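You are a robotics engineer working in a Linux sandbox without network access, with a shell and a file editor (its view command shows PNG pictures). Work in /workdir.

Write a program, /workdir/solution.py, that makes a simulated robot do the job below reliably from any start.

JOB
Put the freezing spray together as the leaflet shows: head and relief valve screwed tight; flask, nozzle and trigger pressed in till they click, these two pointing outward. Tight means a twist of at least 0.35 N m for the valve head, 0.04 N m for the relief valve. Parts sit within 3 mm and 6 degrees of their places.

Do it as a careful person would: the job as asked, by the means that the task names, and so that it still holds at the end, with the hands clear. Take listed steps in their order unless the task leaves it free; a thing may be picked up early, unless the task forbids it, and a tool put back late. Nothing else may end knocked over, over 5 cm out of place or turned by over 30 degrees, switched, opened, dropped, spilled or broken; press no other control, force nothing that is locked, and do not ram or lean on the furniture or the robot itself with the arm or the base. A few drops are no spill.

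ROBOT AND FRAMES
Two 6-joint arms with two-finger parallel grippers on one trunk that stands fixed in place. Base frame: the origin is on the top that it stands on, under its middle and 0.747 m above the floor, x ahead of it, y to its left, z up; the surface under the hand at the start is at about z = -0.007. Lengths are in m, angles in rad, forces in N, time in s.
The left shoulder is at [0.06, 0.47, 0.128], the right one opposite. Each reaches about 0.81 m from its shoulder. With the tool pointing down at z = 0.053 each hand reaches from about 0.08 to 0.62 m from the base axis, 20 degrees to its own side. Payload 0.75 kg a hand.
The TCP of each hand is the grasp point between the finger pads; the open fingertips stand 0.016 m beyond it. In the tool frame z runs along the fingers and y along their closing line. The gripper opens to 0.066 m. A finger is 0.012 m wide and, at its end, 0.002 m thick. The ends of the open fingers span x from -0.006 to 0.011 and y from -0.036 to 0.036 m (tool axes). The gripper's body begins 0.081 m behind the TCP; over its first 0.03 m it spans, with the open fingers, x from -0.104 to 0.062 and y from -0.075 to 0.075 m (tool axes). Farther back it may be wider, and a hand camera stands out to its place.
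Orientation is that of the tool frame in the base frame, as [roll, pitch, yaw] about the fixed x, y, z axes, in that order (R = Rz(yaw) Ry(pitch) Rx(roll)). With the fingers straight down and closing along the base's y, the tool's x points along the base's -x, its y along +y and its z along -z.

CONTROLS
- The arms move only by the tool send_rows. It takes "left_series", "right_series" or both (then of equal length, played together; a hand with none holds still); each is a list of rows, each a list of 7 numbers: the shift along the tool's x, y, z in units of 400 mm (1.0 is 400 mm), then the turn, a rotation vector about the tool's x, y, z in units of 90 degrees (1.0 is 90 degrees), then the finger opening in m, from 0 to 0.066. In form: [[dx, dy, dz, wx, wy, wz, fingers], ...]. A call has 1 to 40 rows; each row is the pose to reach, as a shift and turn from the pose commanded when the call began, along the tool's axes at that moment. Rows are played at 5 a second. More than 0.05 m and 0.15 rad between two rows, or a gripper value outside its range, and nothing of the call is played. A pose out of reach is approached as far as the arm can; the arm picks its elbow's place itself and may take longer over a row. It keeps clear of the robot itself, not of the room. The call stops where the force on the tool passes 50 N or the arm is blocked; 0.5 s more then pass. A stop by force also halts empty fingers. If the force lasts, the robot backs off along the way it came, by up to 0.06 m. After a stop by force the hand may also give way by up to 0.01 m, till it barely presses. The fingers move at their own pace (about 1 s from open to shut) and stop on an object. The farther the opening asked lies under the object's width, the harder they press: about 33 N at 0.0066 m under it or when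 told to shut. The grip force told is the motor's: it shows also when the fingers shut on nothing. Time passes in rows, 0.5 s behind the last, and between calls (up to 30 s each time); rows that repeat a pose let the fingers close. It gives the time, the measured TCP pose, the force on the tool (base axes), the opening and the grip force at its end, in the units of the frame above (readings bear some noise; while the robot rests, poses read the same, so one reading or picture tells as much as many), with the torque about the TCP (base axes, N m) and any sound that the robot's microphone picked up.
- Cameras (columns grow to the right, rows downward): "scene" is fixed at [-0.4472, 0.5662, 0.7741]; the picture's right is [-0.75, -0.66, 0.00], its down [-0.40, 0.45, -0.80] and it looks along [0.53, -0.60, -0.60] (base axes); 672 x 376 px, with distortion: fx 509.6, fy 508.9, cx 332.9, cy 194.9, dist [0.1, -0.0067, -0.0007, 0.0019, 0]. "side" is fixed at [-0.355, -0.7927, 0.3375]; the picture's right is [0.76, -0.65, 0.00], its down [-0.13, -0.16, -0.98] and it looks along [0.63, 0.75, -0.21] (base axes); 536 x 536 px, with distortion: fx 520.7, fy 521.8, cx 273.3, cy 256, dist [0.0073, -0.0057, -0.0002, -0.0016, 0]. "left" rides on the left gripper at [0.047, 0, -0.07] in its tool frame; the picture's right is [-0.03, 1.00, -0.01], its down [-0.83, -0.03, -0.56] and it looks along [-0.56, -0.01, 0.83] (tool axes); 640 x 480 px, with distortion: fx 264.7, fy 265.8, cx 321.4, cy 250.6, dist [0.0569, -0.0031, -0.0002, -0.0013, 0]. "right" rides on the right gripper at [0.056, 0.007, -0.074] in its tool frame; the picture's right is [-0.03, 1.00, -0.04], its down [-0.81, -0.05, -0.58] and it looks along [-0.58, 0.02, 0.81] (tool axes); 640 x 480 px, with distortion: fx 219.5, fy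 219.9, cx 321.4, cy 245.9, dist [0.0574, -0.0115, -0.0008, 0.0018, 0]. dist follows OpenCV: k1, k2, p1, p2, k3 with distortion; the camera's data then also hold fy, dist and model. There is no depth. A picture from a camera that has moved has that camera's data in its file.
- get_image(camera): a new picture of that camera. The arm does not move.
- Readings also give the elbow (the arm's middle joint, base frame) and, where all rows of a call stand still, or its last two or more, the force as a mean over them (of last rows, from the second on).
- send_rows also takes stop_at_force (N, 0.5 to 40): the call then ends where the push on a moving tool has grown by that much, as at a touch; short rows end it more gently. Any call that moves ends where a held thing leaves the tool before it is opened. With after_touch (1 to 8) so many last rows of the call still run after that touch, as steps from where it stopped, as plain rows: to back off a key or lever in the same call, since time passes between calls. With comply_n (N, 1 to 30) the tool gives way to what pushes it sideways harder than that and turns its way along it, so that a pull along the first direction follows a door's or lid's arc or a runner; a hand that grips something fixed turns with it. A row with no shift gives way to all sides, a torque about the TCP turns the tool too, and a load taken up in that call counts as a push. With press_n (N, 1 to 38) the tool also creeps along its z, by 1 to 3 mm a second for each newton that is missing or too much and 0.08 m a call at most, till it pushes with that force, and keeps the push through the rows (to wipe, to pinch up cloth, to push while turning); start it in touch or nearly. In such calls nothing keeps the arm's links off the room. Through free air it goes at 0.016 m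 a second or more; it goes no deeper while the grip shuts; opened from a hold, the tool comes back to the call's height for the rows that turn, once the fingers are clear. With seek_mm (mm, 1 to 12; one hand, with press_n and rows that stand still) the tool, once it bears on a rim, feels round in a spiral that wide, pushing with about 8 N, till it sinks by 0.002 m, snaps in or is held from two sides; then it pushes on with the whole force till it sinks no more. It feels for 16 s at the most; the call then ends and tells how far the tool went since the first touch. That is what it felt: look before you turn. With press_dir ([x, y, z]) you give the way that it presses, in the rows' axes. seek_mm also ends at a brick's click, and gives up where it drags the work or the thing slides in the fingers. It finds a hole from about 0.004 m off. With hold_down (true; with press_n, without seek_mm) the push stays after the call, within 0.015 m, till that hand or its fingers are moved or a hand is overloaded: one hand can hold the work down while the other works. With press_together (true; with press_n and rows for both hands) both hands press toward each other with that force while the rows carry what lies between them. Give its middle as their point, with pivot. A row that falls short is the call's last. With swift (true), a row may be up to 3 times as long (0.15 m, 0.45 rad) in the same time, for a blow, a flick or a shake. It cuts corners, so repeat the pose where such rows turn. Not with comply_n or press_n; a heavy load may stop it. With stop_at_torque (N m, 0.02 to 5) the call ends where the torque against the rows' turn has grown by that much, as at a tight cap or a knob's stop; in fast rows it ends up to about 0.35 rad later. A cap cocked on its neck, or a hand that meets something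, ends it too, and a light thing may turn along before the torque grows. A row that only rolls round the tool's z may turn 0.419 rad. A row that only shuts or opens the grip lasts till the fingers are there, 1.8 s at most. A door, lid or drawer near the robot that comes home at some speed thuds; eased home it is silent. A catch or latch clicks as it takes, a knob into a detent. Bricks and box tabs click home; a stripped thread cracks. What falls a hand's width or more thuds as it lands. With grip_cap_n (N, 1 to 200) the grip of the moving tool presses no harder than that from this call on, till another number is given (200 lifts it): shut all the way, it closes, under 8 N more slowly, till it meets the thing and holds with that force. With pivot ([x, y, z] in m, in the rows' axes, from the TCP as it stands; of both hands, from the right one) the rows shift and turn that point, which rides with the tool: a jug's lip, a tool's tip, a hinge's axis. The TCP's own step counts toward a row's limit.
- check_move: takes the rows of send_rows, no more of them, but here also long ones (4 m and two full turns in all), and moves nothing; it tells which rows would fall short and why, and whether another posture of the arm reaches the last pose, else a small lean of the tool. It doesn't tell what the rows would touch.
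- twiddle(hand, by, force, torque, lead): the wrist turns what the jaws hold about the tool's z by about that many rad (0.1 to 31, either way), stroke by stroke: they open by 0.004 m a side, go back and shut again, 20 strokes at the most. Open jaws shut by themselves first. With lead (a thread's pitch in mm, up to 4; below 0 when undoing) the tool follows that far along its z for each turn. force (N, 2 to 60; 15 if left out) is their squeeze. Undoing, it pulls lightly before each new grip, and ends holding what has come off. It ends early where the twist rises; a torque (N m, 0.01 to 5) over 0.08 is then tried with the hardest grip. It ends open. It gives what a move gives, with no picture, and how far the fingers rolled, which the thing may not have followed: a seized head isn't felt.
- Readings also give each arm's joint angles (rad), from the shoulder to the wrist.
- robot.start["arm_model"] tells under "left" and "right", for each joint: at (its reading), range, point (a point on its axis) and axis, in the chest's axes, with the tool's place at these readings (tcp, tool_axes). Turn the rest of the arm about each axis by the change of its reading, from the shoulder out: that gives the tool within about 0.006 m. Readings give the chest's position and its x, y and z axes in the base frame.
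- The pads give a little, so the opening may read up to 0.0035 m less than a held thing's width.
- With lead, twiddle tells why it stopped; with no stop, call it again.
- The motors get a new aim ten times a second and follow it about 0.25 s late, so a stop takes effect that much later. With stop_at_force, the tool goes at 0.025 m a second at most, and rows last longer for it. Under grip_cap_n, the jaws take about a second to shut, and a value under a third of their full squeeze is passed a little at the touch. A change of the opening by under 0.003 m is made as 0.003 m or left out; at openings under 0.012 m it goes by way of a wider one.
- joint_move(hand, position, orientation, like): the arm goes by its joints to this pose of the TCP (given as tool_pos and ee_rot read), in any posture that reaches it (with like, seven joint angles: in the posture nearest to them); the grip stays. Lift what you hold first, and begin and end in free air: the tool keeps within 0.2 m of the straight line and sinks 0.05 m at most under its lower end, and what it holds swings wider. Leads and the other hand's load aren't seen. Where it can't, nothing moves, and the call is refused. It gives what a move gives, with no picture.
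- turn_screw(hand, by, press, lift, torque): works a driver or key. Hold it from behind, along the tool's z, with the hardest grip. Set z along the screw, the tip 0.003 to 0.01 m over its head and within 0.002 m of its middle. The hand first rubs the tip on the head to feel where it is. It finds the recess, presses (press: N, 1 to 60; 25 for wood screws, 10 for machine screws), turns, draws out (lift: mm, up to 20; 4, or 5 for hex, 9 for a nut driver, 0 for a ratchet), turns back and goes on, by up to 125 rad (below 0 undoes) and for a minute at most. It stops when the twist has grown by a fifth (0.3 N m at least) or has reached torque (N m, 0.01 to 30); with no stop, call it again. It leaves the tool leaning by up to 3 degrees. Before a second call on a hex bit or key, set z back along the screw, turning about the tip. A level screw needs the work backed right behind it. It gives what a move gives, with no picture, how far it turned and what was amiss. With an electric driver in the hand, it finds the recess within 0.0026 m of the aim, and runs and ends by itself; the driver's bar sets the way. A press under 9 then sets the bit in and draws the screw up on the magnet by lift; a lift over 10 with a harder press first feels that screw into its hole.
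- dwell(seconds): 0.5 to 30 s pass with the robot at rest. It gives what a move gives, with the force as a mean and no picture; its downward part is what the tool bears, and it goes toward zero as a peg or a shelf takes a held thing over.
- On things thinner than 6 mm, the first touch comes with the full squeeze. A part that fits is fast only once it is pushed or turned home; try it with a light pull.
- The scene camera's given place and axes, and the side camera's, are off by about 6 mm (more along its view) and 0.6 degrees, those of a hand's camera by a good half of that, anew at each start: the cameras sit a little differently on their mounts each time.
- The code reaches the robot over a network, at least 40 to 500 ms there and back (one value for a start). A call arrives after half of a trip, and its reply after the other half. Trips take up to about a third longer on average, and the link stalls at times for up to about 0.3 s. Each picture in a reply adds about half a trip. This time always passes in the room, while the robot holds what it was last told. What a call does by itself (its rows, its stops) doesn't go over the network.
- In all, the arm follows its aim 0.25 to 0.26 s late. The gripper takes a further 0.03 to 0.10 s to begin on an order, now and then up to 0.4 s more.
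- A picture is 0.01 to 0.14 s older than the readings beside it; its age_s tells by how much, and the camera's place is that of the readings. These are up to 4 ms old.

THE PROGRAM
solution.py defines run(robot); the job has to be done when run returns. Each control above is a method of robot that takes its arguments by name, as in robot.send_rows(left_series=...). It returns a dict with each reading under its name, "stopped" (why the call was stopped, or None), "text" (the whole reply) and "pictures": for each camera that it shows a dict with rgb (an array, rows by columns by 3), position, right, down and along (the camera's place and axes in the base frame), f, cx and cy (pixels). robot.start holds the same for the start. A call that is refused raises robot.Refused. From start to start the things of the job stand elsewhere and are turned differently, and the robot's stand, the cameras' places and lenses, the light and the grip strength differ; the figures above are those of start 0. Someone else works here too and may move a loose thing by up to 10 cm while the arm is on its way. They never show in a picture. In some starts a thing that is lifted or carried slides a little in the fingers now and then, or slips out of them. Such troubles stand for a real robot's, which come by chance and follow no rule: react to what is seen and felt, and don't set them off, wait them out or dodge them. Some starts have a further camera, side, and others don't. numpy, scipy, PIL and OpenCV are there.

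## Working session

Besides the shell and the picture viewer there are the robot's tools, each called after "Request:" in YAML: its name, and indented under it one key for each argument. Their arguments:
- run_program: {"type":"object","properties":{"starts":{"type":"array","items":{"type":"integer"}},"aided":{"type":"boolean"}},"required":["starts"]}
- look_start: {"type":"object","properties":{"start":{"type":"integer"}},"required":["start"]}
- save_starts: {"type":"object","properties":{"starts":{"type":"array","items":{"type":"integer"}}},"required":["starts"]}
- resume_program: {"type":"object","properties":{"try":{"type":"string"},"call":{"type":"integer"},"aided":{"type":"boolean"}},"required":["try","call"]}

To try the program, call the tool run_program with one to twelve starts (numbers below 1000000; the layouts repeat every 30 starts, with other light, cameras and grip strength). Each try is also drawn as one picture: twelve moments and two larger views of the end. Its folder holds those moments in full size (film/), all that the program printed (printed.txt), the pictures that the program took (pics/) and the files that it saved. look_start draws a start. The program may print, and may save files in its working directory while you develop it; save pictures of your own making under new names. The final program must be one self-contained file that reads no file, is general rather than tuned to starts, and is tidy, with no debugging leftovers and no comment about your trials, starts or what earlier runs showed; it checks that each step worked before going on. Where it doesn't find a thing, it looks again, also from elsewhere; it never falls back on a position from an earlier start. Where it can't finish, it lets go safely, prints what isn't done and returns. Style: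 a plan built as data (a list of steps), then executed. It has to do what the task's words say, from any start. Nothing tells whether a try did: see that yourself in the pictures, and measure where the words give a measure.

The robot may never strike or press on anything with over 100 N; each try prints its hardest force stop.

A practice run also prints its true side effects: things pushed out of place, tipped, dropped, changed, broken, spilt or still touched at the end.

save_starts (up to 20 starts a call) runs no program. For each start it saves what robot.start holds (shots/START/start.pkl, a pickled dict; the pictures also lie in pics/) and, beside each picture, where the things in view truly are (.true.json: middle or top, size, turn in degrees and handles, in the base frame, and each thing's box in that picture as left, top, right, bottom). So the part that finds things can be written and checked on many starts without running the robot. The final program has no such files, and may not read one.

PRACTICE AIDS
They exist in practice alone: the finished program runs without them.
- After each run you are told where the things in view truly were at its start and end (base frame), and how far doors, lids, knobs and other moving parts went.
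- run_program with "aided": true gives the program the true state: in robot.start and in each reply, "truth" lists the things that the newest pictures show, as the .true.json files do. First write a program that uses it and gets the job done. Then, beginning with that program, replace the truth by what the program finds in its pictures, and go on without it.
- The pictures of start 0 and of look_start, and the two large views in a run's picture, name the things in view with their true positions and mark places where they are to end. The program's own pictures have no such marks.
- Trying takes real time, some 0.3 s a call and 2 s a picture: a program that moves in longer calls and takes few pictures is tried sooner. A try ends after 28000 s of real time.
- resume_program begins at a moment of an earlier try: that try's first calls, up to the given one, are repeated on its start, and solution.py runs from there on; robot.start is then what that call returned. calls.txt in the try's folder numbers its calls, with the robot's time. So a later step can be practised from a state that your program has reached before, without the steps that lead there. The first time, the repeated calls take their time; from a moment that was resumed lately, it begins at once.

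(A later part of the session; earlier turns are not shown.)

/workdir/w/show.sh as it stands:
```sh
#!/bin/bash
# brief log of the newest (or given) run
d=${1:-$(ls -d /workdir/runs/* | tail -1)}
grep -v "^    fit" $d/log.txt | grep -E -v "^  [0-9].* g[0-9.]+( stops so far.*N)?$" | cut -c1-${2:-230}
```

```bash
cd /workdir && cat lib/c_shapes.py lib/g_world.py
```

```text
# ---------------------------------------------------------------- the things (mm)
# Each has its origin at the foot of its axis. Solids called "rough" only hide and hinder.

PEG_OFFSET, PIN, RIM = 16.9, 9.5, 127
RESTS = {"ring": (-74.7, -31, 15.9), "valve": (-5, -35, 8), "tube": (-50.3, 40, 11.85),
         "nozzle": (55.3, -35.1, 30), "trigger": (55.3, 40, 58)}


def peg(colour, x):
    return Lathe(colour, [(0, 36.5), (6.35, 36.5), (6.35, 39.2), (3.35, 39.2), (3.35, 47.3),
                          (1.9, 48.75), (0, 48.75)], (x, 0, 0))


SHAPES = {
    "foot": Shape(
        Lathe("black", [(0, 0), (49.45, 0), (49.45, 4.6), (30.6, 8), (30.6, 25.9), (24.2, 25.9),
                        (24.2, 8), (0, 8)], creases=(4, 5))),
    "flask": Shape(
        Lathe("mirror", [(0, 0), (22.4, 0), (23.9, 2.3), (23.9, 102), (0, 104)]),
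        Lathe("steel", [(0, 103.5), (23.9, 103.5), (22.8, 104.9), (16.85, 104.9),
                        (16.85, 125.2), (14.2, 127), (13, 127), (11.8, 125.8), (11.8, 105),
                        (0, 105)], creases=(7,))),
    "sleeve": Shape(
        Lathe("blue", [(24.6, 0), (27.65, 0), (27.65, 75), (24.6, 75)], creases=(2, 3),
              hollow=True)),
    "ring": Shape(
        Lathe("orange", [(17.45, 0), (23.3, 0), (23.3, 4.5), (17.45, 4.5)], hollow=True)),
    "tube": Shape(
        Lathe("brass", [(0, 0), (3, 0), (3, 92.7), (15.1, 92.7), (15.1, 95.2), (6.4, 95.2),
                        (6.4, 105), (0, 105)], creases=(6,))),
    "head": Shape(
        Lathe("black", [(0, 0), (25.5, 0), (25.8, 36.5), (0, 36.5)], creases=(2,)),
        peg("brass", PEG_OFFSET), peg("red", -PEG_OFFSET),
        Lathe("steel", [(0, 36.5), (2.9, 36.5), (2.9, 43.1), (1.9, 44.1), (0, 44.1)])),
    "valve": Shape(
        Lathe("rough", [(0, 0), (6.45, 0), (6.45, 12.8), (8.8, 12.8), (8.8, 26.9), (0, 26.9)]),
        rod("green", 7.4, 27.2, 30.8)),
    "nozzle": Shape(
        rod("brass", 6.8, 0, 20.8), rod("brass", 2.7, 19.8, 30.4),
        Lathe("brass", [(0, 2), (2.7, 2), (2.7, 48.1), (4.7, 48.1), (4.7, 56.8), (1.5, 64.3),
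                        (0, 64.3)], (0, 0, 32.4), X)),
    "trigger": Shape(
        rod("red", 6.9, 0, 22),
        prism("red", [(2, 13.7), (20.2, 13.7), (20.9, 21.2), (2, 21.2)], 11.3),
        prism("red", [(17.2, 13.7), (20.9, 21.2), (25.9, 15.5), (38.5, -50), (33.7, -50)], 11.3)),
    "stand": Shape(
        box("white", (-110, 110), (-65, 65), (0, 8)),
        rod("white", 15.9, 7, 104.3, (-50.3, 40, 0)),
        rod("white", 6, 7, 30, (55.3, -35.1, 0)), rod("white", 6, 7, 58, (55.3, 40, 0)),
        box("white", (92.7, 98.2), (-43.2, -27), (7, 59.8)),
        *(box("white", (x - 3.8, x + 3.8), (-56.8, -7.6), (7, 15.9)) for x in (-86.8, -62.6))),
}
DRAWN_RINGS = [Shape(*SHAPES["ring"].solids, stretch=(1 - share, 1 + share, 1))
               for share in (0.08, 0.14, 0.2, 0.25)]

TRUNK_SHAPE = Shape(rod("rough", 52, 0, 45), rod("rough", 45, 0, 64), rod("rough", 34, 0, 105),
                    *(rod("rough", 17, 90 + 40 * i, 130 + 40 * i, (-4 - 16 * i, 0, 0))
                      for i in range(6)))
SHOULDER_SHAPE = Shape(rod("rough", 70, -128, 0))

FINGER_SECTIONS = [((-1.3, 8.6), (-0.1, 1.55), 16.8), ((-16.2, 16.6), (4.05, 20), -24),
                   ((-26, 28), (6.5, 25), -49), ((-26, 29), (7, 30), -85)]


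@lru_cache(maxsize=None)
def gripper_shape(opening):
    """The hand in its tool frame, at an opening in mm."""
    fingers = [Block(colour, [(x, side * (y + opening / 2), z)
                              for xs, ys, z in FINGER_SECTIONS[i:i + 2] for x in xs for y in ys])
               for side in (-1, 1) for i, colour in enumerate(("black", "rough", "rough"))]
    rail = box("rough", (-26, 26), (-75, 75), (-92, -68))
    housing = box("rough", (-106, 26), (-24, 24), (-138, -98))
    camera = box("rough", (66, 70), (-15, 15), (-90, -60))
    return Shape(*fingers, rail, housing, camera)


# ---------------------------------------------------------------- the scene

TRUNK = Body(TRUNK_SHAPE, np.eye(4))


class Thing(Node):
    """A part of the spray, or the stand. It has no parent while its place is unknown."""

    def __init__(self, belief, name):
        super().__init__(belief)
        self.name, self.held_shape = name, SHAPES[name]
        self.round = name not in ("head", "nozzle", "trigger", "stand")

    @property
    def shape(self):
        return self.held_shape if isinstance(self.parent, Tool) else SHAPES[self.name]


class Camera(Node):
    """A hand's camera. The dark grey fingers show how it sits, and what colour cast it has."""

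    def __init__(self, belief, tool, data):
        picture, hand = Picture(data), tool.body(np.eye(4))
        super().__init__(belief, tool, inverse(tool.stated) @ picture.stated, spread(2.6, 0.2))
        slopes = -carried(self.local_slopes(), -self.local[:3, 3])
        prior = slopes @ belief.cov @ slopes.T + np.diag(spread(0.15, 0.1) ** 2)
        fit = Fit(picture, self.local, hand, (), prior)
        if fit.support > 0.6:
            belief.update(slopes, prior, fit.information, fit.pull)
        points = np.vstack([(solid.points + solid.points.mean(0)) / 2
                            for solid in hand.shape.solids if solid.colour == "black"])
        rgb = remap(picture.rgb, picture.project(apply(inverse(self.local), hand.world(points))))
        grey = rgb[rgb.sum(1) <= np.percentile(rgb.sum(1), 70)].mean(0) + 1
        self.cast = np.clip(grey / grey.mean(), 0.8, 1.2)


class View:
    """A hand camera's picture with the readings at which it was taken."""

    def __init__(self, camera, reply, data):
        self.camera, self.reply, self.picture = camera, reply, Picture(data, camera.cast)


class World:
    """The places of the things and of the hands, kept up to date from the hands' pictures."""

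    SIGHT = 0.42

    def __init__(self, start):
        self.belief = belief = Belief()
        self.size = belief.add([0.04])
        self.table = Node(belief, None, frame(-0.005 * Z))
        self.things = {name: Thing(belief, name) for name in SHAPES}
        self.tools = {side: Tool(belief, side, start) for side in ("left", "right")}
        self.cameras = {side: Camera(belief, tool, start["pictures"][side])
                        for side, tool in self.tools.items()}

    @property
    def scale(self):
        return 0.97 * np.exp(self.belief.mean[self.size[0]])

    @property
    def mm(self):
        """A millimetre of the shapes, in metres."""
        return self.scale * MM

    def read(self, reply):
        for tool in self.tools.values():
            tool.read(reply)

    def body(self, thing, pose=None):
        return Body(thing.shape, thing.pose if pose is None else pose, self.scale)

    def bodies(self, *but):
        return [self.body(thing) for thing in self.things.values()
                if thing.parent and thing not in but]

    def screens(self, thing):
        return [TRUNK, *(tool.body() for tool in self.tools.values()), *self.bodies(thing)]

    def patch(self, view, camera, body, slack=0.0):
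        """The pixels round a body; none if it is out of sight."""
        middle = apply(inverse(camera), body.world(body.shape.middle))
        reach = (view.picture.focal[0] * (body.shape.radius * body.scale * MM + slack) / middle[2]
                 if middle[2] > 0.01 and norm(middle) < self.SIGHT else 0)
        (left, top), (right, bottom) = (np.clip(view.picture.project(middle) + side, 0, 2000)
                                        .astype(int) for side in (-reach, reach))
        return view.picture.rgb[top:bottom, left:right]

    def fit(self, thing, view):
        """Fit the thing's outline near where it is believed to be; None if it is out of sight."""
        self.read(view.reply)
        camera, body = view.camera, self.body(thing)
        if not self.patch(view, camera.pose, body).size:
            return None
        ray = body.pose[:3, 3] - camera.pose[:3, 3]
        slopes = thing.slopes() - carried(camera.slopes(), ray)
        slopes[:3, self.size[0]] -= ray
        prior = slopes @ self.belief.cov @ slopes.T + self.model_error(body, ray)
        fit = Fit.best(view.picture, camera.pose, body, self.screens(thing), prior)
        fit.slopes = slopes
        return fit

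    @staticmethod
    def model_error(body, ray):
        """What a fit may be off by because the shape and its blurred edges are not quite true."""
        blur = np.hypot(0.1, 0.7 * norm(ray))
        error = np.diag(spread(blur, blur / body.shape.radius / DEG) ** 2)
        error[:3, :3] += np.outer(ray, ray) * (blur / body.shape.radius) ** 2
        return error

    def observe(self, thing, view, least=0.5):
        """Learn from a view that should show this share of a thing; tell how far it bears it out."""
        fit = self.fit(thing, view)
        if not fit or fit.seen < least or fit.length < 30:
            return 0.0
        if fit.support > 0.5:
            self.belief.update(fit.slopes, fit.prior, fit.information, fit.pull)
        return fit.support - 0.5

    def choose_shape(self, thing, view, shapes):
        """Give a held thing the one of some shapes that a view bears out best."""
        supports = []
        for shape in shapes:
            thing.held_shape = shape
            supports.append(self.fit(thing, view).support)
        thing.held_shape = shapes[np.argmax(supports)]

    def lead(self, thing, view, places, span):
        """The pose within span of any of the places that a view bears out best, and how well."""
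        self.read(view.reply)
        camera, screens = view.camera.pose, self.screens(thing)
        twists, found = (2 * SCATTER[:256] - 1) * span, []
        for place in places:
            body = self.body(thing, place)
            patch = self.patch(view, camera, body, span[0])[::2, ::2]
            if not all(likeness(colour, patch).sum() > 1
                       for colour in set(thing.shape.colours) - {"rough"}):
                continue
            outline = Outline(view.picture, camera, body, screens)
            if len(outline.index) > max(0.5 * outline.whole, 10):
                scores = edge_scores(view.picture, camera, outline, place[:3, 3], twists, 2)
                found.append((scores.max(), nudged(place, twists[scores.argmax()])))
        prior = np.diag(spread([3, 3, 6], [2, 2, 0.1 if thing.round else 8]) ** 2)
        fits = [Fit(view.picture, camera, self.body(thing, pose), screens, prior)
                for _, pose in sorted(found, key=lambda item: -item[0])[:6]]
        return max([(fit.support * ramp(fit.seen, 0, 0.7), fit.body.pose) for fit in fits],
                   key=lambda item: item[0], default=(0.0, None))

    def search(self, thing, views, parent, places, span, sigmas):
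        """Put the thing near the one of the places that all views together bear out best."""
        leads = [self.lead(thing, view, places, span) for view in views]
        before = self.belief.copy()
        best = 0.22, thing.parent, thing.nominal, before
        for i in np.argsort([-score for score, _ in leads])[:4]:
            if leads[i][0] < 0.5 or best[0] > 0.9:
                break
            place = inverse(parent.pose) @ leads[i][1]
            thing.put(parent, place, sigmas)
            order = sorted(range(len(views)), key=lambda j: abs(j - i))
            merit = sum(self.observe(thing, views[j]) for j in order)
            if merit > best[0]:
                best = merit, parent, place, self.belief.copy()
            self.belief.restore(before)
        _, thing.parent, thing.nominal, belief = best
        self.belief.restore(belief)
        return belief is not before

    def locate(self, thing, views):
        """Search the views for a thing that stands on the table or on the stand."""
        name, stand, level = thing.name, self.things["stand"], self.table.pose[2, 3]
        turn = [0, 0, 0 if thing.round else 16]
        span, sigmas = spread([27, 27, 0], turn), spread([15, 15, 0.3], turn)
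        if thing is stand:
            span = spread([22, 22, 0], [0, 0, 8])
            places = [pose @ frame(-np.multiply(RESTS[guide], [1, 1, 0]) * self.mm)
                      for guide in ("ring", "valve") if self.things[guide].parent is self.table
                      for pose in all_turns(frame([*self.things[guide].pose[:2, 3], level]), 24)]
            if stand.parent:
                places += [shifted(stand.pose, [x, y, 0])
                           for x, y in product(np.linspace(-0.08, 0.08, 5), repeat=2)]
        elif name in ("tube", "nozzle", "trigger"):
            rest = stand.pose @ frame(np.multiply(RESTS[name], self.mm))
            places = all_turns(rest, 1 if thing.round else 12) if stand.parent else []
            sigmas = spread([8, 8, 1], [3, 3, turn[2]])
        else:
            tiles = [frame([x, y, level]) for x in np.arange(-0.08, 0.45, 0.05)
                     for y in np.arange(-0.5, 0.51, 0.05)]
            if name in RESTS:
                tiles, sigmas[2] = [shifted(tile, 0.01 * Z) for tile in tiles], 0.006
            elif stand.parent:
                tiles = [tile for tile in tiles if not self.floor_under(tile)]
            places = [pose for tile in tiles for pose in all_turns(tile, 1 if thing.round else 12)]
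        return self.search(thing, views, self.table, places, span, sigmas)

    def floor_under(self, pose, rim=np.zeros((1, 3))):
        """How high the stand's plate or bars lie under a rim of points at a pose, in mm."""
        stand = self.body(self.things["stand"])
        points = stand.local(apply(pose, rim * self.mm)) * [1, 1, 0]
        return max([top for top in (8, 15.9)
                    if stand.shape.blocks(points + (top - 1) * Z, points + (top + 1) * Z).any()],
                   default=0)

    def relief(self, tool, *but):
        """What stands in a hand's way."""
        robot = [TRUNK]
        for other in self.tools.values():
            robot += [Body(SHOULDER_SHAPE, frame(other.shoulder))] + [other.body()] * (other is not tool)
        return Relief(robot + self.bodies(*but), self.table.pose[2, 3])


class Relief:
    """How high things stand over each spot of the table."""

    CELL, CELLS = 0.002, 700

    def __init__(self, bodies, floor):
        heights = np.full((self.CELLS, self.CELLS), floor, np.float32)
        solids = [body.world(solid.points) for body in bodies for solid in body.shape.solids]
        for points in sorted(solids, key=lambda points: points[:, 2].max()):
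            cv2.fillConvexPoly(heights, cv2.convexHull(self.cells(points)), points[:, 2].max())
        self.widened = {0: heights}

    def cells(self, points):
        return np.clip(points[:, :2] / self.CELL + self.CELLS / 2, 0, self.CELLS - 1).astype(np.int32)

    def lack(self, points, margin):
        """How far each point would have to rise to top everything within a margin of it."""
        if margin not in self.widened:
            size = 2 * round(margin / self.CELL) + 1
            disc = cv2.getStructuringElement(cv2.MORPH_ELLIPSE, (size, size))
            self.widened[margin] = cv2.dilate(self.widened[0], disc)
        column, row = self.cells(points).T
        return self.widened[margin][row, column] - points[:, 2]
```

View /workdir/start0/pics/000_scene.png

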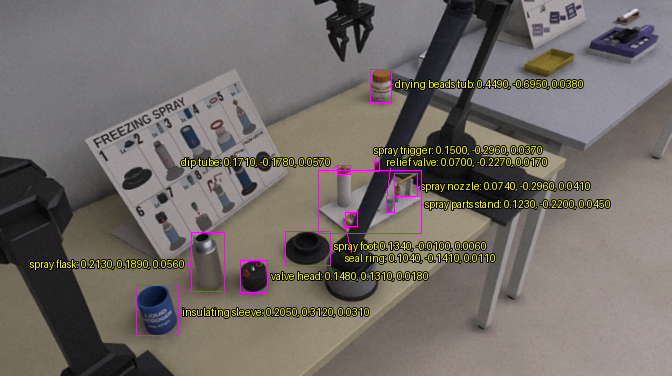

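```bash
cd /workdir && cat w/dev.py w/x1.py w/t1.py w/plan30.py w/build.sh; ls runs | tail -30
```

```text
# ======== development wrapper (not part of the final program)
import os,pickle,time,traceback
cv2.setNumThreads(1)
np.set_printoptions(precision=1,suppress=True,linewidth=220)
NAMES=dict(foot='spray foot',flask='spray flask',sleeve='insulating sleeve',ring='seal ring',tube='dip tube',head='valve head',valve='relief valve',nozzle='spray nozzle',trigger='spray trigger',stand='spray parts stand')
TRUTH={}; LOG=[]; TILES=[]; FITS=[]; _out=open('log.txt','w')
def say(*a): _out.write(' '.join(str(x) for x in a)+'\n'); _out.flush()
_print=print
def print(*a): say('##',*a); _print(*a)
def tpose(n):
    T=TRUTH; k=T['spray flask']['size'][2]/.127 if 'spray parts stand' not in T else T['spray parts stand']['size'][0]/.22
    t=T[NAMES[n]]; R=rot(Z*(t.get('yaw',0)+(180 if n=='trigger' else 0))*DEG)
    z=t['foot_top_z'][0] if 'foot_top_z' in t else t['top_z']-.0045*k
    return frame(np.r_[t['centre'][:2],z+(.05*k if n=='trigger' else 0)]+R@X*k*dict(nozzle=-.0285,trigger=-.0155).get(n,0),R)
def tile(fit,label='',S=200):
    o=fit.outline()
    if o is None: return None
    lo,hi=o.pixels.min(0),o.pixels.max(0); c=(lo+hi)/2; s=S*.7/max((hi-lo).max(),30)
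    im=cv2.warpAffine(fit.picture.rgb[...,::-1].clip(0,255).astype(np.uint8),np.array([[s,0,S/2-s*c[0]],[0,s,S/2-s*c[1]]]),(S,S),flags=cv2.INTER_CUBIC); im=(255*(im/255)**.8).astype(np.uint8)
    for u in o.pixels: cv2.circle(im,tuple(int(v) for v in ((u-c)*s+S/2)*8),6,(255,255,0),-1,cv2.LINE_AA,3)
    im=im[::-1,::-1].copy()
    for col,t in(((0,0,0),3),((0,255,255),1)): cv2.putText(im,f'{label} {fit.support:.2f} s{fit.seen:.1f} m{fit.surprise:.1f}',(2,12),0,.4,col,t)
    return im
class Short(dict):
    def __repr__(s): return f"<{s['name'].split()[-1]} {s['centre']} y{s.get('yaw')} t{s.get('tilt')} z{s.get('foot_top_z',s.get('top_z'))}>"
class Spy:
    def __init__(s,r): s.r=r; s.start=r.start; s.Refused=r.Refused; s.note(r.start,'start',{})
    def note(s,r,name,kw):
        TRUTH.update({t['name']:Short(t) for t in r.get('truth',[])}); LOG.append(dict(r,call=name,kw=kw,pictures={c:{**p,'rgb':None} for c,p in r.get('pictures',{}).items()}))
    def __getattr__(s,name):
        def f(**kw):
            r=getattr(s.r,name)(**kw); s.note(r,name,kw)
            if 'time' in r:
                h=kw.get('hand') or('left' if 'left_series' in kw else 'right'); o={a:(len(b) if "series" in a else np.round(b,3).tolist()) for a,b in kw.items() if "hand" not in kw}
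                extra=[l for l in r['text'].split('\n') if not l.startswith(('time','left_','right_','chest','left joints','right joints')) and l.strip()]
                say(f"  {CALL0[0]+len(LOG)-1} t{r['time']} {name.replace('send_rows','')}{h[0] if 'hand' in kw else ''}",str(o).replace('_series','').replace("'",''),np.array(r[h+'_tool_pos'])*1000,'F',r[h+'_ft_force'],'T',r[h+'_wrist_torque'],f"op{r[h+'_opening']*1000:.1f} g{r[h+'_gripper_force']}",*extra)
            return r
        return f
_fit=World.fit; QUIET=[0]
def _logged(self,thing,view):
    f=_fit(self,thing,view)
    if f and not QUIET[0] and f.seen>.2 and f.length>30:
        label=f"{view.n}{view.camera.parent.side[0]} {thing.name}"
        say(f'    fit {label} sup{f.support:.2f} seen{f.seen:.2f} len{f.length:.0f} m{f.surprise:.1f}',f.twist/spread(1,1))
        key=lambda b:next((k for k,s in SHAPES.items() if s.solids[0] is b.shape.solids[0]),None) or ('trunk' if b.shape is TRUNK_SHAPE else next(round(t.opening/MM,1) for t in self.tools.values() if t.body().shape is b.shape))
        FITS.append(dict(n=view.n,side=view.camera.parent.side,cast=view.camera.cast,camera=f.camera,prior=f.prior,bodies=[(key(b),b.pose,b.scale) for b in(f.body,*f.screens)],support=f.support,held=isinstance(thing.parent,Tool)))
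        if f.support<.55 or f.surprise>4:
            t=tile(f,label)
            if t is not None: TILES.append(t)
    return f
World.fit=_logged
def _wrap(cls,name,before=None,after=None):
    g=getattr(cls,name)
    def f(*a,**k):
        if before: before(*a,**k)
        r=g(*a,**k)
        if after: after(r,*a,**k)
        return r
    setattr(cls,name,f)
def _q(v): QUIET[0]=v
_wrap(World,'search',lambda *a:_q(1),lambda r,w,t,V,*a:(_q(0),say('search',t.name,len(V),r,t.pose[:3,3]*1000,f'{bearing(t.pose[:3,0])/DEG:.0f}',TRUTH.get(NAMES[t.name]))))
_wrap(View,'__init__',after=lambda r,v,*a:setattr(v,'n',len(LOG)-1))
_wrap(Handler,'sink',after=lambda r,j,a,g:say('sink left',f'{r*1000:.1f}',j.clicked))
_wrap(Handler,'pick',after=lambda r,j,a,n:say('in hand',n,f'swing {a.swing(a.pose)/DEG:.0f}',(j.world.body(j.things[n],j.things[n].local).world(PARTS[n].tips*Z)-TIPS)*1000,j.things[n].local[:2,2]/DEG,f'op {a.tool.opening*1000-PARTS[n].width*j.world.scale:.1f}'))
_wrap(Job,'turn',after=lambda r,j,n,a:say('turn',n,f'{a/DEG:.0f}: {r*100:.0f} hold {j.holder.reading("ft_force")[2]:.0f}',rel(n),TRUTH.get('spray foot','')))
_wrap(Handler,'inspect',after=lambda r,j,a,*N:say('seen',*[f"{n}{(j.things[n].local-j.seat(n))[:3,3]*1000}t{np.arccos(min(j.things[n].local[2,2],1))/DEG:.0f} / {rel(n)}" for n in N if n!='foot'],r or ''))
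_wrap(Handler,'centre_ring',before=lambda j,a,o:say('centre',o*1000,'true',(np.array(TRUTH['seal ring']['centre'])-TRUTH['spray flask']['centre'])[:2]*1000 if TRUTH else ''))
def _ringlog(r,j,a,*N):
    t=j.things['ring']
    if 'ring' in N and isinstance(t.parent,Tool) and TRUTH:
        c=np.array(TRUTH['seal ring']['corners']); n=unit(np.cross(c[2]-c[0],c[3]-c[1])); say('ring est',(t.pose-j.things['flask'].pose)[:3,3]*1000,t.pose[:2,2]/DEG,'true',(tpose('flask')[:3,3]-TRUTH['seal ring']['centre'])*-1000-2.2*Z,n[:2]*np.sign(n[2])/DEG)
_wrap(Handler,'look',after=_ringlog)
def rel(n):
    """true pose of a part on its carrier"""
    try:
        k=TRUTH['spray parts stand']['size'][0]/.22; L=inverse(tpose(PARTS[n].on))@tpose(n)
        return f"{n}{L[:3,3]*1000-np.array(PARTS[n].seat)*k}y{wrap(bearing(L[:3,0])-bearing(PARTS[n].seat))/DEG:.0f}t{TRUTH[NAMES[n]].get('tilt',0)}"
    except KeyError: return ''
def _nodes(j): w=j.world; return [None,w.table,j.spot,*w.things.values(),*w.tools.values(),*[t.parent for t in w.tools.values()],*w.cameras.values()]
def _plain(o): return {k:v for k,v in vars(o).items() if isinstance(v,(int,float,str,np.ndarray,np.generic)) or k in('mounted','strokes','misses')}
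CALL0=[0]; START0=[None]
def checkpoint(j,name):
    w=j.world; N=_nodes(j); n=CALL0[0]+len(LOG)-1; A=[None,*j.arms]
    pickle.dump(dict(call=n,belief=(w.belief.mean,w.belief.cov),nodes=[(N.index(x.parent),_plain(x)) for x in N[1:]],arms=[_plain(a) for a in j.arms],job=_plain(j),roles={k:A.index(getattr(j,k)) for k in('holder','worker','steadying')},truth={k:dict(v) for k,v in TRUTH.items()},reply={k:v for k,v in j.reply.items() if k!='pictures'}),open(f'ck_{name}.pkl','wb'))
    if not os.path.exists('start.pkl'): pickle.dump(START0[0] or j.robot.start,open('start.pkl','wb'))
    return n
def restore(robot,run,step):
    d=pickle.load(open(f'/workdir/runs/{run}/ck_{step}.pkl','rb')); robot.start=START0[0]=pickle.load(open(f'/workdir/runs/{run}/start.pkl','rb')); j=Job(robot); j.reply=d['reply']; w=j.world; N=_nodes(j); CALL0[0]=d['call']
    w.belief.mean,w.belief.cov=d['belief']; vars(j).update(d['job']); TRUTH.update({k:Short(v) for k,v in d['truth'].items()})
    for x,(p,v) in zip(N[1:],d['nodes']): x.parent=N[p]; vars(x).update(v)
    for a,v in zip(j.arms,d['arms']): vars(a).update(v)
    for k,i in d['roles'].items(): setattr(j,k,[None,*j.arms][i])
    return j
_attempt=attempt; T0=time.time()
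def attempt(job,action,*a):
    i=next((i for i,s in enumerate(PLAN) if s[1:]==(action,*a)),None)
    if os.path.exists('/workdir/STOP') or os.path.exists('STOP'): raise RuntimeError('stopped by hand')
    n=checkpoint(job,i) if i is not None and not os.path.exists(f'ck_{i}.pkl') else CALL0[0]+len(LOG)-1
    say(f'== {i} {action.__name__}',*a,f'call {n} real {time.time()-T0:.0f} k {job.world.scale:.3f}')
    r=_attempt(job,action,*a)
    if TRUTH and i is not None and i>1: say('true',*[rel(n) for n in(a or job.mounted[1:]*(i>12))])
    return r
_run=run
def run(robot):
    t0=time.time(); c0=time.process_time()
    try: _run(Spy(robot))
    except Exception: say(traceback.format_exc()); print("CRASH",traceback.format_exc()[-200:])
    finally:
        print(f'{len(LOG)} calls, {time.time()-t0:.0f} s, cpu {time.process_time()-c0:.0f} s'); pickle.dump(LOG,open('log.pkl','wb')); pickle.dump(FITS,open('fits.pkl','wb'))
        for j in range(0,len(TILES),60):
            tl=TILES[j:j+60]
            while len(tl)%10: tl.append(0*tl[0])
            cv2.imwrite(f'fits{j//60}.jpg',np.vstack([np.hstack(tl[i:i+10]) for i in range(0,len(tl),10)]),[1,92])

def run(robot):
    execute(Job(robot),PLAN[:5])
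import sys
A=sys.argv[1:]; sys.argv=sys.argv[:1]
exec(open('/workdir/w/plan30.py').read())
for s in map(int,A):
    j=setup(s)
    if not j: continue
    for n in('foot','flask','sleeve'): j.things[n].parent=None
    arm=j.worker; t=j.things['ring']; st=j.world.body(j.things['stand']); off=st.local(t.pose[:3,3])-RESTS['ring']
    print(s,f'k{j.world.scale:.2f} ring',t.pose[:2,3]*1000,f'{bearing(st.pose[:3,0])/DEG:.0f}','tube',st.local(j.things['tube'].pose[:3,3]),'off',off)
    across,along=st.pose[:3,:2].T; R=j.world.relief(arm.tool,t); hand=gripper_shape(30).points*MM; hand=hand[hand[:,2]<0]
    m=shifted(t.pose,-off[0]*MM*across)
    for sh,ro in((7,7),(10,7),(10,9)):
        c=nudged(m,np.r_[-sh*MM*along,ro*DEG*across]); o=[]
        for way in(-1,1):
            for lean in(-14,-7,0,7,14):
                p=j.hand_at(c,-3,bearing(way*across),lean*DEG); l=R.lack(apply(p,hand),0); o.append(f"{l.max()*1000:.0f}{'h' if hand[l.argmax(),0]<-.04 else 'r'}/{arm.strain(p):.0f}")
        print('   ',sh,ro,*o)
exec(open('/workdir/w/off.py').read()); exec(open('/workdir/w/tru.py').read())
def setup(s):
    f=Fake(); f.start=pickle.load(open(f'/workdir/shots/{s}/start.pkl','rb')); j=Job(f); T=truth(s); w=j.world
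    if not all(n in T for n in NAMES.values()): return None
    k=T['spray parts stand']['size'][0]/.22; w.belief.mean[w.size[0]]=np.log(k/.97); w.table.nominal=frame(T['spray parts stand']['foot_top_z'][0]*Z)
    for n,t in j.things.items(): t.put(w.table,inverse(w.table.pose)@_tpose(T,n,k),spread(1,1))
    side=j.things['stand'].pose[1,3]-j.things['flask'].pose[1,3]; j.holder,j.worker=sorted(j.arms,key=lambda a:a.sign*side)
    return j
if __name__=='__main__':
  for s in map(int,sys.argv[1:]):
    j=setup(s); o=[]
    if not j: print(s,'-'); continue
    for n in PARTS:
        arm=j.worker if n in RESTS else j.holder; t=j.things[n]; t0=time.time(); p=t.pose@j.grasp(arm,n); R=j.world.relief(arm.tool,t)
        hand=apply(p,arm.tool.body(opening=j.gape(n)).shape.points*MM); lack=R.lack(hand[hand[:,2]>p[2,3]],0.002).max()
        lf=truth(s).get('leaflet'); gap=1
        if lf:
            q=apply(inverse(frame([*lf['centre'][:2],0],rot(Z*(lf['yaw']+90)*DEG))),hand); a,b,c=lf['size']; gap=np.maximum(abs(q[:,1])-a/2,-b/2*(1-q[:,2]/c)-q[:,0]).min()
        if gap<.04: o.append(f'{n} LEAF{gap*1000:.0f}')
        if arm.strain(p)>2.5 or lack>-.002 or n=='ring': o.append(f"j{arm.tool.joints_for(p)[5]/DEG:.0f} "+f"{n} s{arm.swing(p)/DEG:.0f} l{-p[2,0]/DEG:.0f} r{p[2,1]/DEG:.0f} c{arm.strain(p):.1f}"+(f' HIT{lack*1000:.0f}' if lack>-.002 else ''))
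        t.parent=None
    print(s,*o,sep=' | ')
#!/bin/bash
# build.sh [final | experiment files...]
cd /workdir
if [ "$1" = final ]; then cat lib/*.py > solution.py; else cat lib/*.py "$@" w/dev.py > solution.py; fi
python3 -m py_compile solution.py && wc -l solution.py
042_start1
043_start17
043_start19
043_start22
043_start26
043_start28
043_start29
043_start6
043_start7
044_start7
045_start7
046_start7
047_start19
048_start6
049_start26
050_start20
050_start26
051_start20
051_start26
052_start20
053_start20
054_start19
054_start20
054_start26
054_start7
055_start19
056_start17
056_start20
056_start22
056_start7
```

```bash
cd /workdir && cat w/pv.py w/sh.sh w/lg.sh w/ring.py; grep -n "^==" runs/056_start17/log.txt runs/056_start22/log.txt runs/056_start20/log.txt runs/056_start7/log.txt | cut -c1-120
```

```text
# pv.py run cols crop(1/0) n...   pictures by log index
exec(open('/workdir/w/ld.py').read())
L,_,_=load('/workdir/runs/'+sys.argv[1]); cols=int(sys.argv[2]); crop=float(sys.argv[3]); tl=[]
for n in sys.argv[4:]:
    if ':' in n: r,n=n.split(':'); L=load('/workdir/runs/'+r)[0]
    im=cv2.imread(list(L[int(n)]['pictures'].values())[-1]['file'])[::-1,::-1]; w,h=int(320*crop),int(240*crop); cy=min(280,480-h)
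    im=cv2.resize((255*(im[cy-h:cy+h,320-w:320+w]/255)**.75).astype(np.uint8),(400,300),interpolation=cv2.INTER_AREA if crop>.75 else cv2.INTER_CUBIC); cv2.putText(im,n,(5,18),0,.55,(0,255,255),1); tl.append(im)
sheet(tl,cols)
#!/bin/bash
# compact log: sh.sh run [width]
/workdir/w/show.sh /workdir/runs/$1 400 | sed -E 's/ z\[[^>]*>//; s/ T \[[^]]*\]//; s/ F \[[^]]*\]//; s/ +/ /g; s/the (right|left) tool went since the first touch//; s/; the commanded pose is now the measured one//' | awk '/^turn/{printf "%s ",$4; t=1; next} /^true *$/{next} /^search [a-z]* 8 True/{next} {if(t)print ""; t=0; print}' | grep -v "^true [a-z]*\[[^]]*\]y[-0-9]*t[0-9]*$" | cut -c1-${2:-130}
#!/bin/bash
# lg.sh run from to  (call numbers)
awk -v a=$2 -v b=$3 '/^  [0-9]/{n=$1} n>=a&&n<=b' /workdir/runs/$1/log.txt | sed -E 's/ T \[[^]]*\]//; s/\{position[^}]*\}//; s/ +/ /g' | cut -c1-${4:-170}
import pickle,numpy as np,sys
np.set_printoptions(precision=1,suppress=True,linewidth=200)
for run in sys.argv[1:]:
    L=pickle.load(open(f'/workdir/runs/{run}/log.pkl','rb')); R=[]
    for i,r in enumerate(L):
        T={t['name']:t for t in r.get('truth',[])}
        if not all(n in T for n in('seal ring','spray flask','valve head','dip tube')): continue
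        t,f,h=T['seal ring'],T['spray flask'],T['valve head']
        if np.hypot(*(np.subtract(t['centre'],f['centre'])[:2]))>.012 or f['tilt']>0 or t['top_z']>f['foot_top_z'][1]-.01: continue
        on=np.hypot(*(np.subtract(h['centre'],f['centre'])[:2]))<.004 and h['centre'][2]<.145
        o=np.r_[(np.array(f['centre'][:2])+2*np.array((h if on else f)['centre'][:2]))/3,f['foot_top_z'][1]]
        c=(np.array(t['corners'])-o)*1000; s=np.linalg.lstsq(np.c_[2*c[:,:2],np.ones(4)],(c[:,:2]**2).sum(1),rcond=None)[0]
        R.append([i,on*(h['foot_top_z'][0]-o[2])*1000,*((t['centre']-o)*1000),*s[:2],np.sqrt(s[2]+s[0]**2+s[1]**2),*np.sort(np.hypot(*c[:,:2].T)),c[:,2].min(),c[:,2].max()])
    R=np.array(R); print(run,'call headz centre circum r radii zmin zmax')
    for c in np.array_split(R,min(8,len(R))): print(c.mean(0))
    print(R[-1])
runs/056_start17/log.txt:1:== 0 survey call 0 real 0 k 0.970
runs/056_start17/log.txt:25:== 1 set_foot call 21 real 115 k 0.991
runs/056_start17/log.txt:66:== 2 mount flask call 53 real 170 k 0.991
runs/056_start17/log.txt:115:== 3 mount sleeve call 92 real 222 k 0.993
runs/056_start17/log.txt:175:== 4 lay_ring call 140 real 293 k 0.994
runs/056_start17/log.txt:226:== None recover call 166 real 373 k 0.993
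runs/056_start17/log.txt:233:== 4 lay_ring call 171 real 378 k 0.993
runs/056_start17/log.txt:272:== None recover call 194 real 450 k 0.993
runs/056_start17/log.txt:279:== 4 lay_ring call 199 real 461 k 0.993
runs/056_start17/log.txt:344:== None recover call 246 real 540 k 0.994
runs/056_start17/log.txt:350:== 4 lay_ring call 250 real 544 k 0.994
runs/056_start17/log.txt:386:== None recover call 278 real 582 k 0.993
runs/056_start17/log.txt:390:== None give_up call 281 real 585 k 0.993
runs/056_start22/log.txt:1:== 0 survey call 0 real 0 k 0.970
runs/056_start22/log.txt:25:== 1 set_foot call 21 real 124 k 0.970
runs/056_start22/log.txt:59:== 2 mount flask call 47 real 178 k 0.972
runs/056_start22/log.txt:131:== 3 mount sleeve call 105 real 257 k 0.972
runs/056_start22/log.txt:199:== 4 lay_ring call 160 real 335 k 0.973
runs/056_start22/log.txt:244:== None recover call 185 real 404 k 0.973
runs/056_start22/log.txt:251:== 4 lay_ring call 190 real 410 k 0.973
runs/056_start22/log.txt:308:== None recover call 233 real 496 k 0.972
runs/056_start22/log.txt:315:== 4 lay_ring call 238 real 501 k 0.972
runs/056_start22/log.txt:366:== None recover call 275 real 562 k 0.971
runs/056_start22/log.txt:373:== 4 lay_ring call 280 real 568 k 0.971
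runs/056_start22/log.txt:415:== None recover call 319 real 630 k 0.972
runs/056_start22/log.txt:419:== None give_up call 322 real 635 k 0.972
runs/056_start20/log.txt:1:== 0 survey call 0 real 0 k 0.970
runs/056_start20/log.txt:25:== 1 set_foot call 21 real 121 k 0.954
runs/056_start20/log.txt:64:== 2 mount flask call 50 real 173 k 0.957
runs/056_start20/log.txt:158:== 3 mount sleeve call 129 real 270 k 0.959
runs/056_start20/log.txt:225:== 4 lay_ring call 184 real 345 k 0.959
runs/056_start20/log.txt:253:== None recover call 206 real 381 k 0.958
runs/056_start20/log.txt:257:== 4 lay_ring call 209 real 388 k 0.958
runs/056_start20/log.txt:298:== None recover call 235 real 444 k 0.958
runs/056_start20/log.txt:305:== 4 lay_ring call 240 real 452 k 0.958
runs/056_start20/log.txt:358:== None recover call 274 real 518 k 0.957
runs/056_start20/log.txt:365:== 4 lay_ring call 279 real 524 k 0.957
runs/056_start20/log.txt:413:== None recover call 307 real 584 k 0.959
runs/056_start20/log.txt:419:== None give_up call 311 real 588 k 0.959
runs/056_start7/log.txt:1:== 0 survey call 0 real 0 k 0.970
runs/056_start7/log.txt:25:== 1 set_foot call 21 real 117 k 0.928
runs/056_start7/log.txt:61:== 2 mount flask call 47 real 167 k 0.930
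runs/056_start7/log.txt:109:== 3 mount sleeve call 83 real 210 k 0.933
runs/056_start7/log.txt:169:== 4 lay_ring call 131 real 278 k 0.933
```

```bash
cd /workdir && export OMP_NUM_THREADS=1 OPENBLAS_NUM_THREADS=1; w/lg.sh 056_start22 160 185 150; python3 w/pv.py 056_start22 3 1 164 167 172 180 182 056_start17:144
```

```text
 161 t258.6 {left: 14} [182. 375.7 218.7] F [6.8, -7.1, 6.1] op66.0 g0.0
 162 t262.6 {right: 16} [229.5 -59.3 97.8] F [-6.2, -17.8, -1.7] op66.0 g0.1
 fit 163r foot sup0.51 seen0.34 len511 m1.1 [-0.2 -2.1 -0.2 -0. -0.1 0.1]
 fit 163r ring sup0.97 seen0.84 len312 m1.6 [-1.5 -3. -1. -0.1 0. 0.1]
 fit 163r valve sup0.89 seen1.00 len94 m0.3 [-0.5 -0.4 -0.3 -0. -0. 0. ]
 fit 163r stand sup0.95 seen0.40 len944 m3.4 [-1.7 0. -2.8 0. -0.1 0.1]
 fit 163r tube sup0.94 seen0.65 len387 m1.2 [-2.5 0.1 -0.8 0.1 0.3 0. ]
 164 t265.4 {right: 5} [228.4 -60.9 56.2] F [2.5, 4.2, 6.7] op5.3 g0.1
 fit 165r ring sup0.94 seen0.60 len291 m1.3 [-0.5 -0.1 -0.6 -0. -0.1 0. ]
 166 t267.2 {right: 3} [227.8 -61.6 48.5] F [1.8, 3.4, 5.6] op5.3 g0.0
 167 t268.4 {right: 2} [227.6 -62.5 46. ] F [-5.0, -10.2, 0.3] op5.3 g0.0
 168 t270.2 {right: 5} [227.9 -61.3 30.9] F [0.9, 3.7, 6.5] op5.3 g0.0
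 fit 169r ring sup0.93 seen0.55 len328 m0.7 [-0.1 0.1 -0.5 -0. -0. 0. ]
 170 t271.9 {right: 2} [227.6 -62. 27.9] F [-2.7, -7.8, 3.9] op5.3 g0.0
 171 t273.0 {right: 2} [227.6 -62.1 27.6] F [-3.7, -7.8, 3.3] op5.3 g0.0
 172 t274.4 {right: 3} [227.8 -61.7 23. ] F [4.0, 10.8, 4.5] op5.3 g0.0
 173 t275.6 {right: 2} [227.7 -62.3 22.3] F [-6.0, -15.5, 1.8] op5.3 g0.0
 174 t276.8 {right: 2} [227.7 -62.3 22.2] F [-1.8, -4.6, 5.2] op5.3 g0.1
 175 t278.0 {right: 2} [227.7 -62.2 22.2] F [-1.3, -4.3, 4.9] op5.3 g0.1
 176 t279.2 {right: 2} [227.4 -61.9 20.9] F [-6.1, -15.6, 3.0] op5.3 g0.0
 177 t280.7 {right: 4} [228.2 -62.2 22. ] F [-4.8, -13.2, 0.3] op29.1 g0.0
 178 t282.3 {right: 4} [228.1 -62.3 22.4] F [-4.8, -12.8, -1.4] op23.2 g0.0
 179 t283.9 {right: 4} [228.2 -62.5 23.1] F [-4.7, -12.8, -0.4] op29.8 g0.0
 180 t285.5 {right: 4} [228.3 -62.6 23.6] F [-6.7, -13.0, 0.4] op23.2 g0.0
 181 t287.1 {right: 4} [228.8 -62.8 23.9] F [-4.1, -11.8, 0.0] op30.1 g0.0
 fit 182r ring sup0.44 seen0.53 len346 m6.7 [-2.7 6.2 -2.1 -3. 2. 1.2]
 fit 182r ring sup0.62 seen0.49 len344 m7.1 [-3.7 6.2 0.1 2.4 -2.1 2.6]
 fit 182r ring sup0.18 seen0.70 len469 m4.3 [-3.6 2.4 1.1 -1.3 1. 1.4]
 fit 182r ring sup0.23 seen0.68 len462 m3.4 [-3.1 1.7 -0.4 -0. -0.1 0.8]
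 fit 182r ring sup0.62 seen0.49 len344 m7.1 [-3.7 6.2 0.1 2.4 -2.1 2.6]
 183 t290.1 {right: 6} [228.6 -63.7 43.7] F [-0.8, -1.3, -9.7] op30.4 g0.1
 fit 184r ring sup0.17 seen0.72 len461 m0.6 [ 0.2 0.4 -0.2 0.1 -0.1 -0. ]
 fit 184r ring sup0.26 seen0.72 len459 m3.7 [-0.1 -1.4 -2.5 -1.4 0.7 0.4]
 fit 184r ring sup0.32 seen0.73 len481 m2.7 [-1. -1.5 -0.7 0.6 -0.3 0.3]
 fit 184r ring sup0.21 seen0.68 len461 m1.5 [-0.5 -0.8 -0.5 0.3 -0.2 0.3]
 fit 184r ring sup0.32 seen0.73 len481 m2.7 [-1. -1.5 -0.7 0.6 -0.3 0.3]
 fit 184r ring sup0.71 seen0.80 len433 m4.6 [ -0.4 0.5 -15. 4.2 4.5 0.7]
 fit 184r ring sup0.39 seen0.79 len466 m1.8 [-0.3 -0.9 -7.8 2.4 -1. -1.1]
 fit 184r ring sup0.33 seen0.73 len476 m0.8 [-1.2 -1.3 -1.8 2.1 -1.1 -0.6]
 fit 184r ring sup0.26 seen0.72 len500 m1.2 [-2.3 -1.4 3.2 1.3 -0.5 -0.3]
 fit 184r ring sup0.71 seen0.80 len433 m4.6 [ -0.4 0.5 -15. 4.2 4.5 0.7]
 185 t293.4 {right: 4} [228.7 -63.7 43.6] F [-3.2, -6.8, -0.7] op4.7 g0.0
true
## Setback (lay the seal ring round the neck): the ring does not show in the fingers
== None recover call 185 real 404 k 0.973Traceback (most recent call last):
  File "/workdir/w/pv.py", line 6, in <module>
    im=cv2.imread(list(L[int(n)]['pictures'].values())[-1]['file'])[::-1,::-1]; w,h=int(320*crop),int(240*crop); cy=min(280,480-h)
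                  ~~~~~~~~~~~~~~~~~~~~~~~~~~~~~~~~~~~~^^^^
IndexError: list index out of range
```

```bash
cd /workdir && export OMP_NUM_THREADS=1 OPENBLAS_NUM_THREADS=1; python3 w/pv.py 056_start22 3 0.6 163 169 182 184 056_start7:134 056_start17:143
```

```text
(no output)
```

View /workdir/w/a.png

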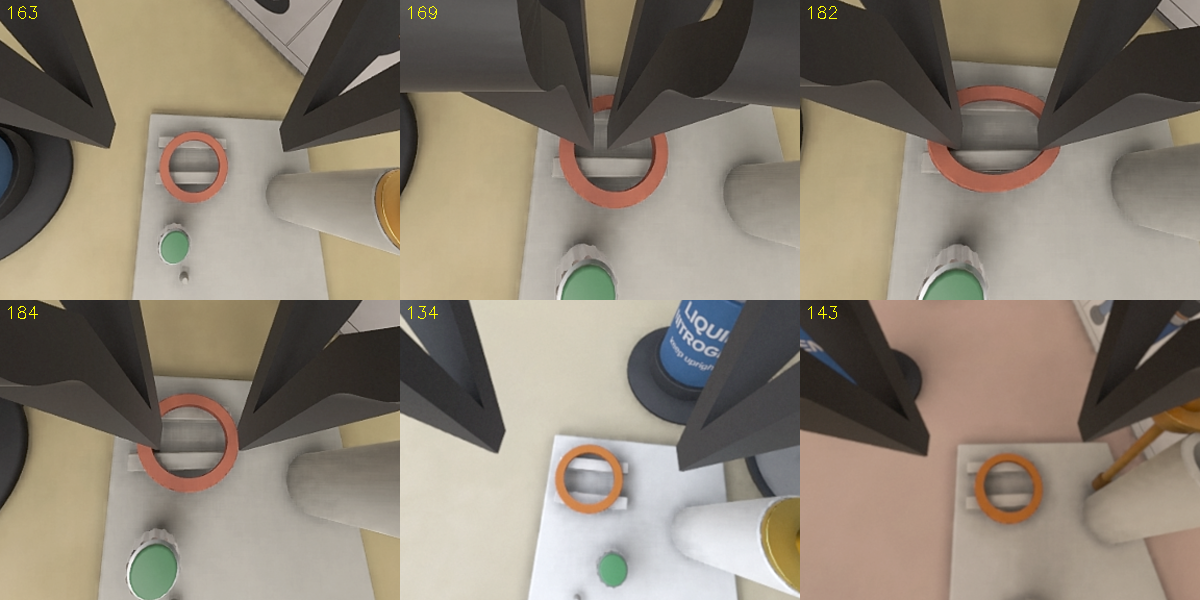

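```bash
cd /workdir && for r in 053_start20 054_start19 054_start26 054_start7 054_start20 056_start7 056_start17 056_start22 056_start20; do echo $r; grep -E "^  [0-9]+ t" runs/$r/log.txt | sed -E 's/.*\} \[ *([-0-9.]+) +([-0-9.]+) +([-0-9.]+) *\].*op([0-9.]+) g([0-9.]+).*/\3 \4/' | awk '{ if (p<8 && $2>27 && $2<34 && pz<40) {n=6; printf "   %s/%s", pz,p} if(n>0){printf " %s/%s",$1,$2; n--; if(n==0)print ""} p=$2; pz=$1}'; done
```

```text
053_start20
054_start19
054_start26
054_start7
054_start20
056_start7
   23.7/5.3 23.6/28.2 23.7/22.3 23.7/29.1 23.6/22.0 23.6/29.1 44.8/29.1
056_start17
   21.2/4.5 21.6/29.0 21.6/24.6 21.3/30.2 21.2/23.4 21.2/30.9 40.9/31.4
   22.8/4.8 22.8/29.3 22.6/23.9 22.6/30.7 22.5/23.5 22.4/30.2 22.4/4.6
   25.2/4.8 25.1/29.7 25.3/23.7 25.2/30.7 25.2/23.7 25.3/30.7 47.4/30.7
056_start22
   20.9/5.3 22./29.1 22.4/23.2 23.1/29.8 23.6/23.2 23.9/30.1 43.7/30.4
   22.3/5.6 22.1/29.5 22.2/22.9 22.2/29.8 22.2/22.9 22.2/30.7 45.7/30.7
   24./5.3 23.5/29.1 23.1/23.2 23.3/30.1 23.3/23.2 23.1/30.1 44.5/30.1
056_start20
   30.5/4.3 32.6/27.5 32.4/22.3 32.8/28.7 32.4/22.6 32.6/29.3 32./4.6
   30.6/5.5 32.1/27.5 31.8/21.5 32.2/29.0 32.1/23.2 32.4/29.9 51./30.2
   30.6/5.5 30.8/28.1 31.1/24.1 31.1/29.9 31.1/22.9 31.2/29.9 54./29.9
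```

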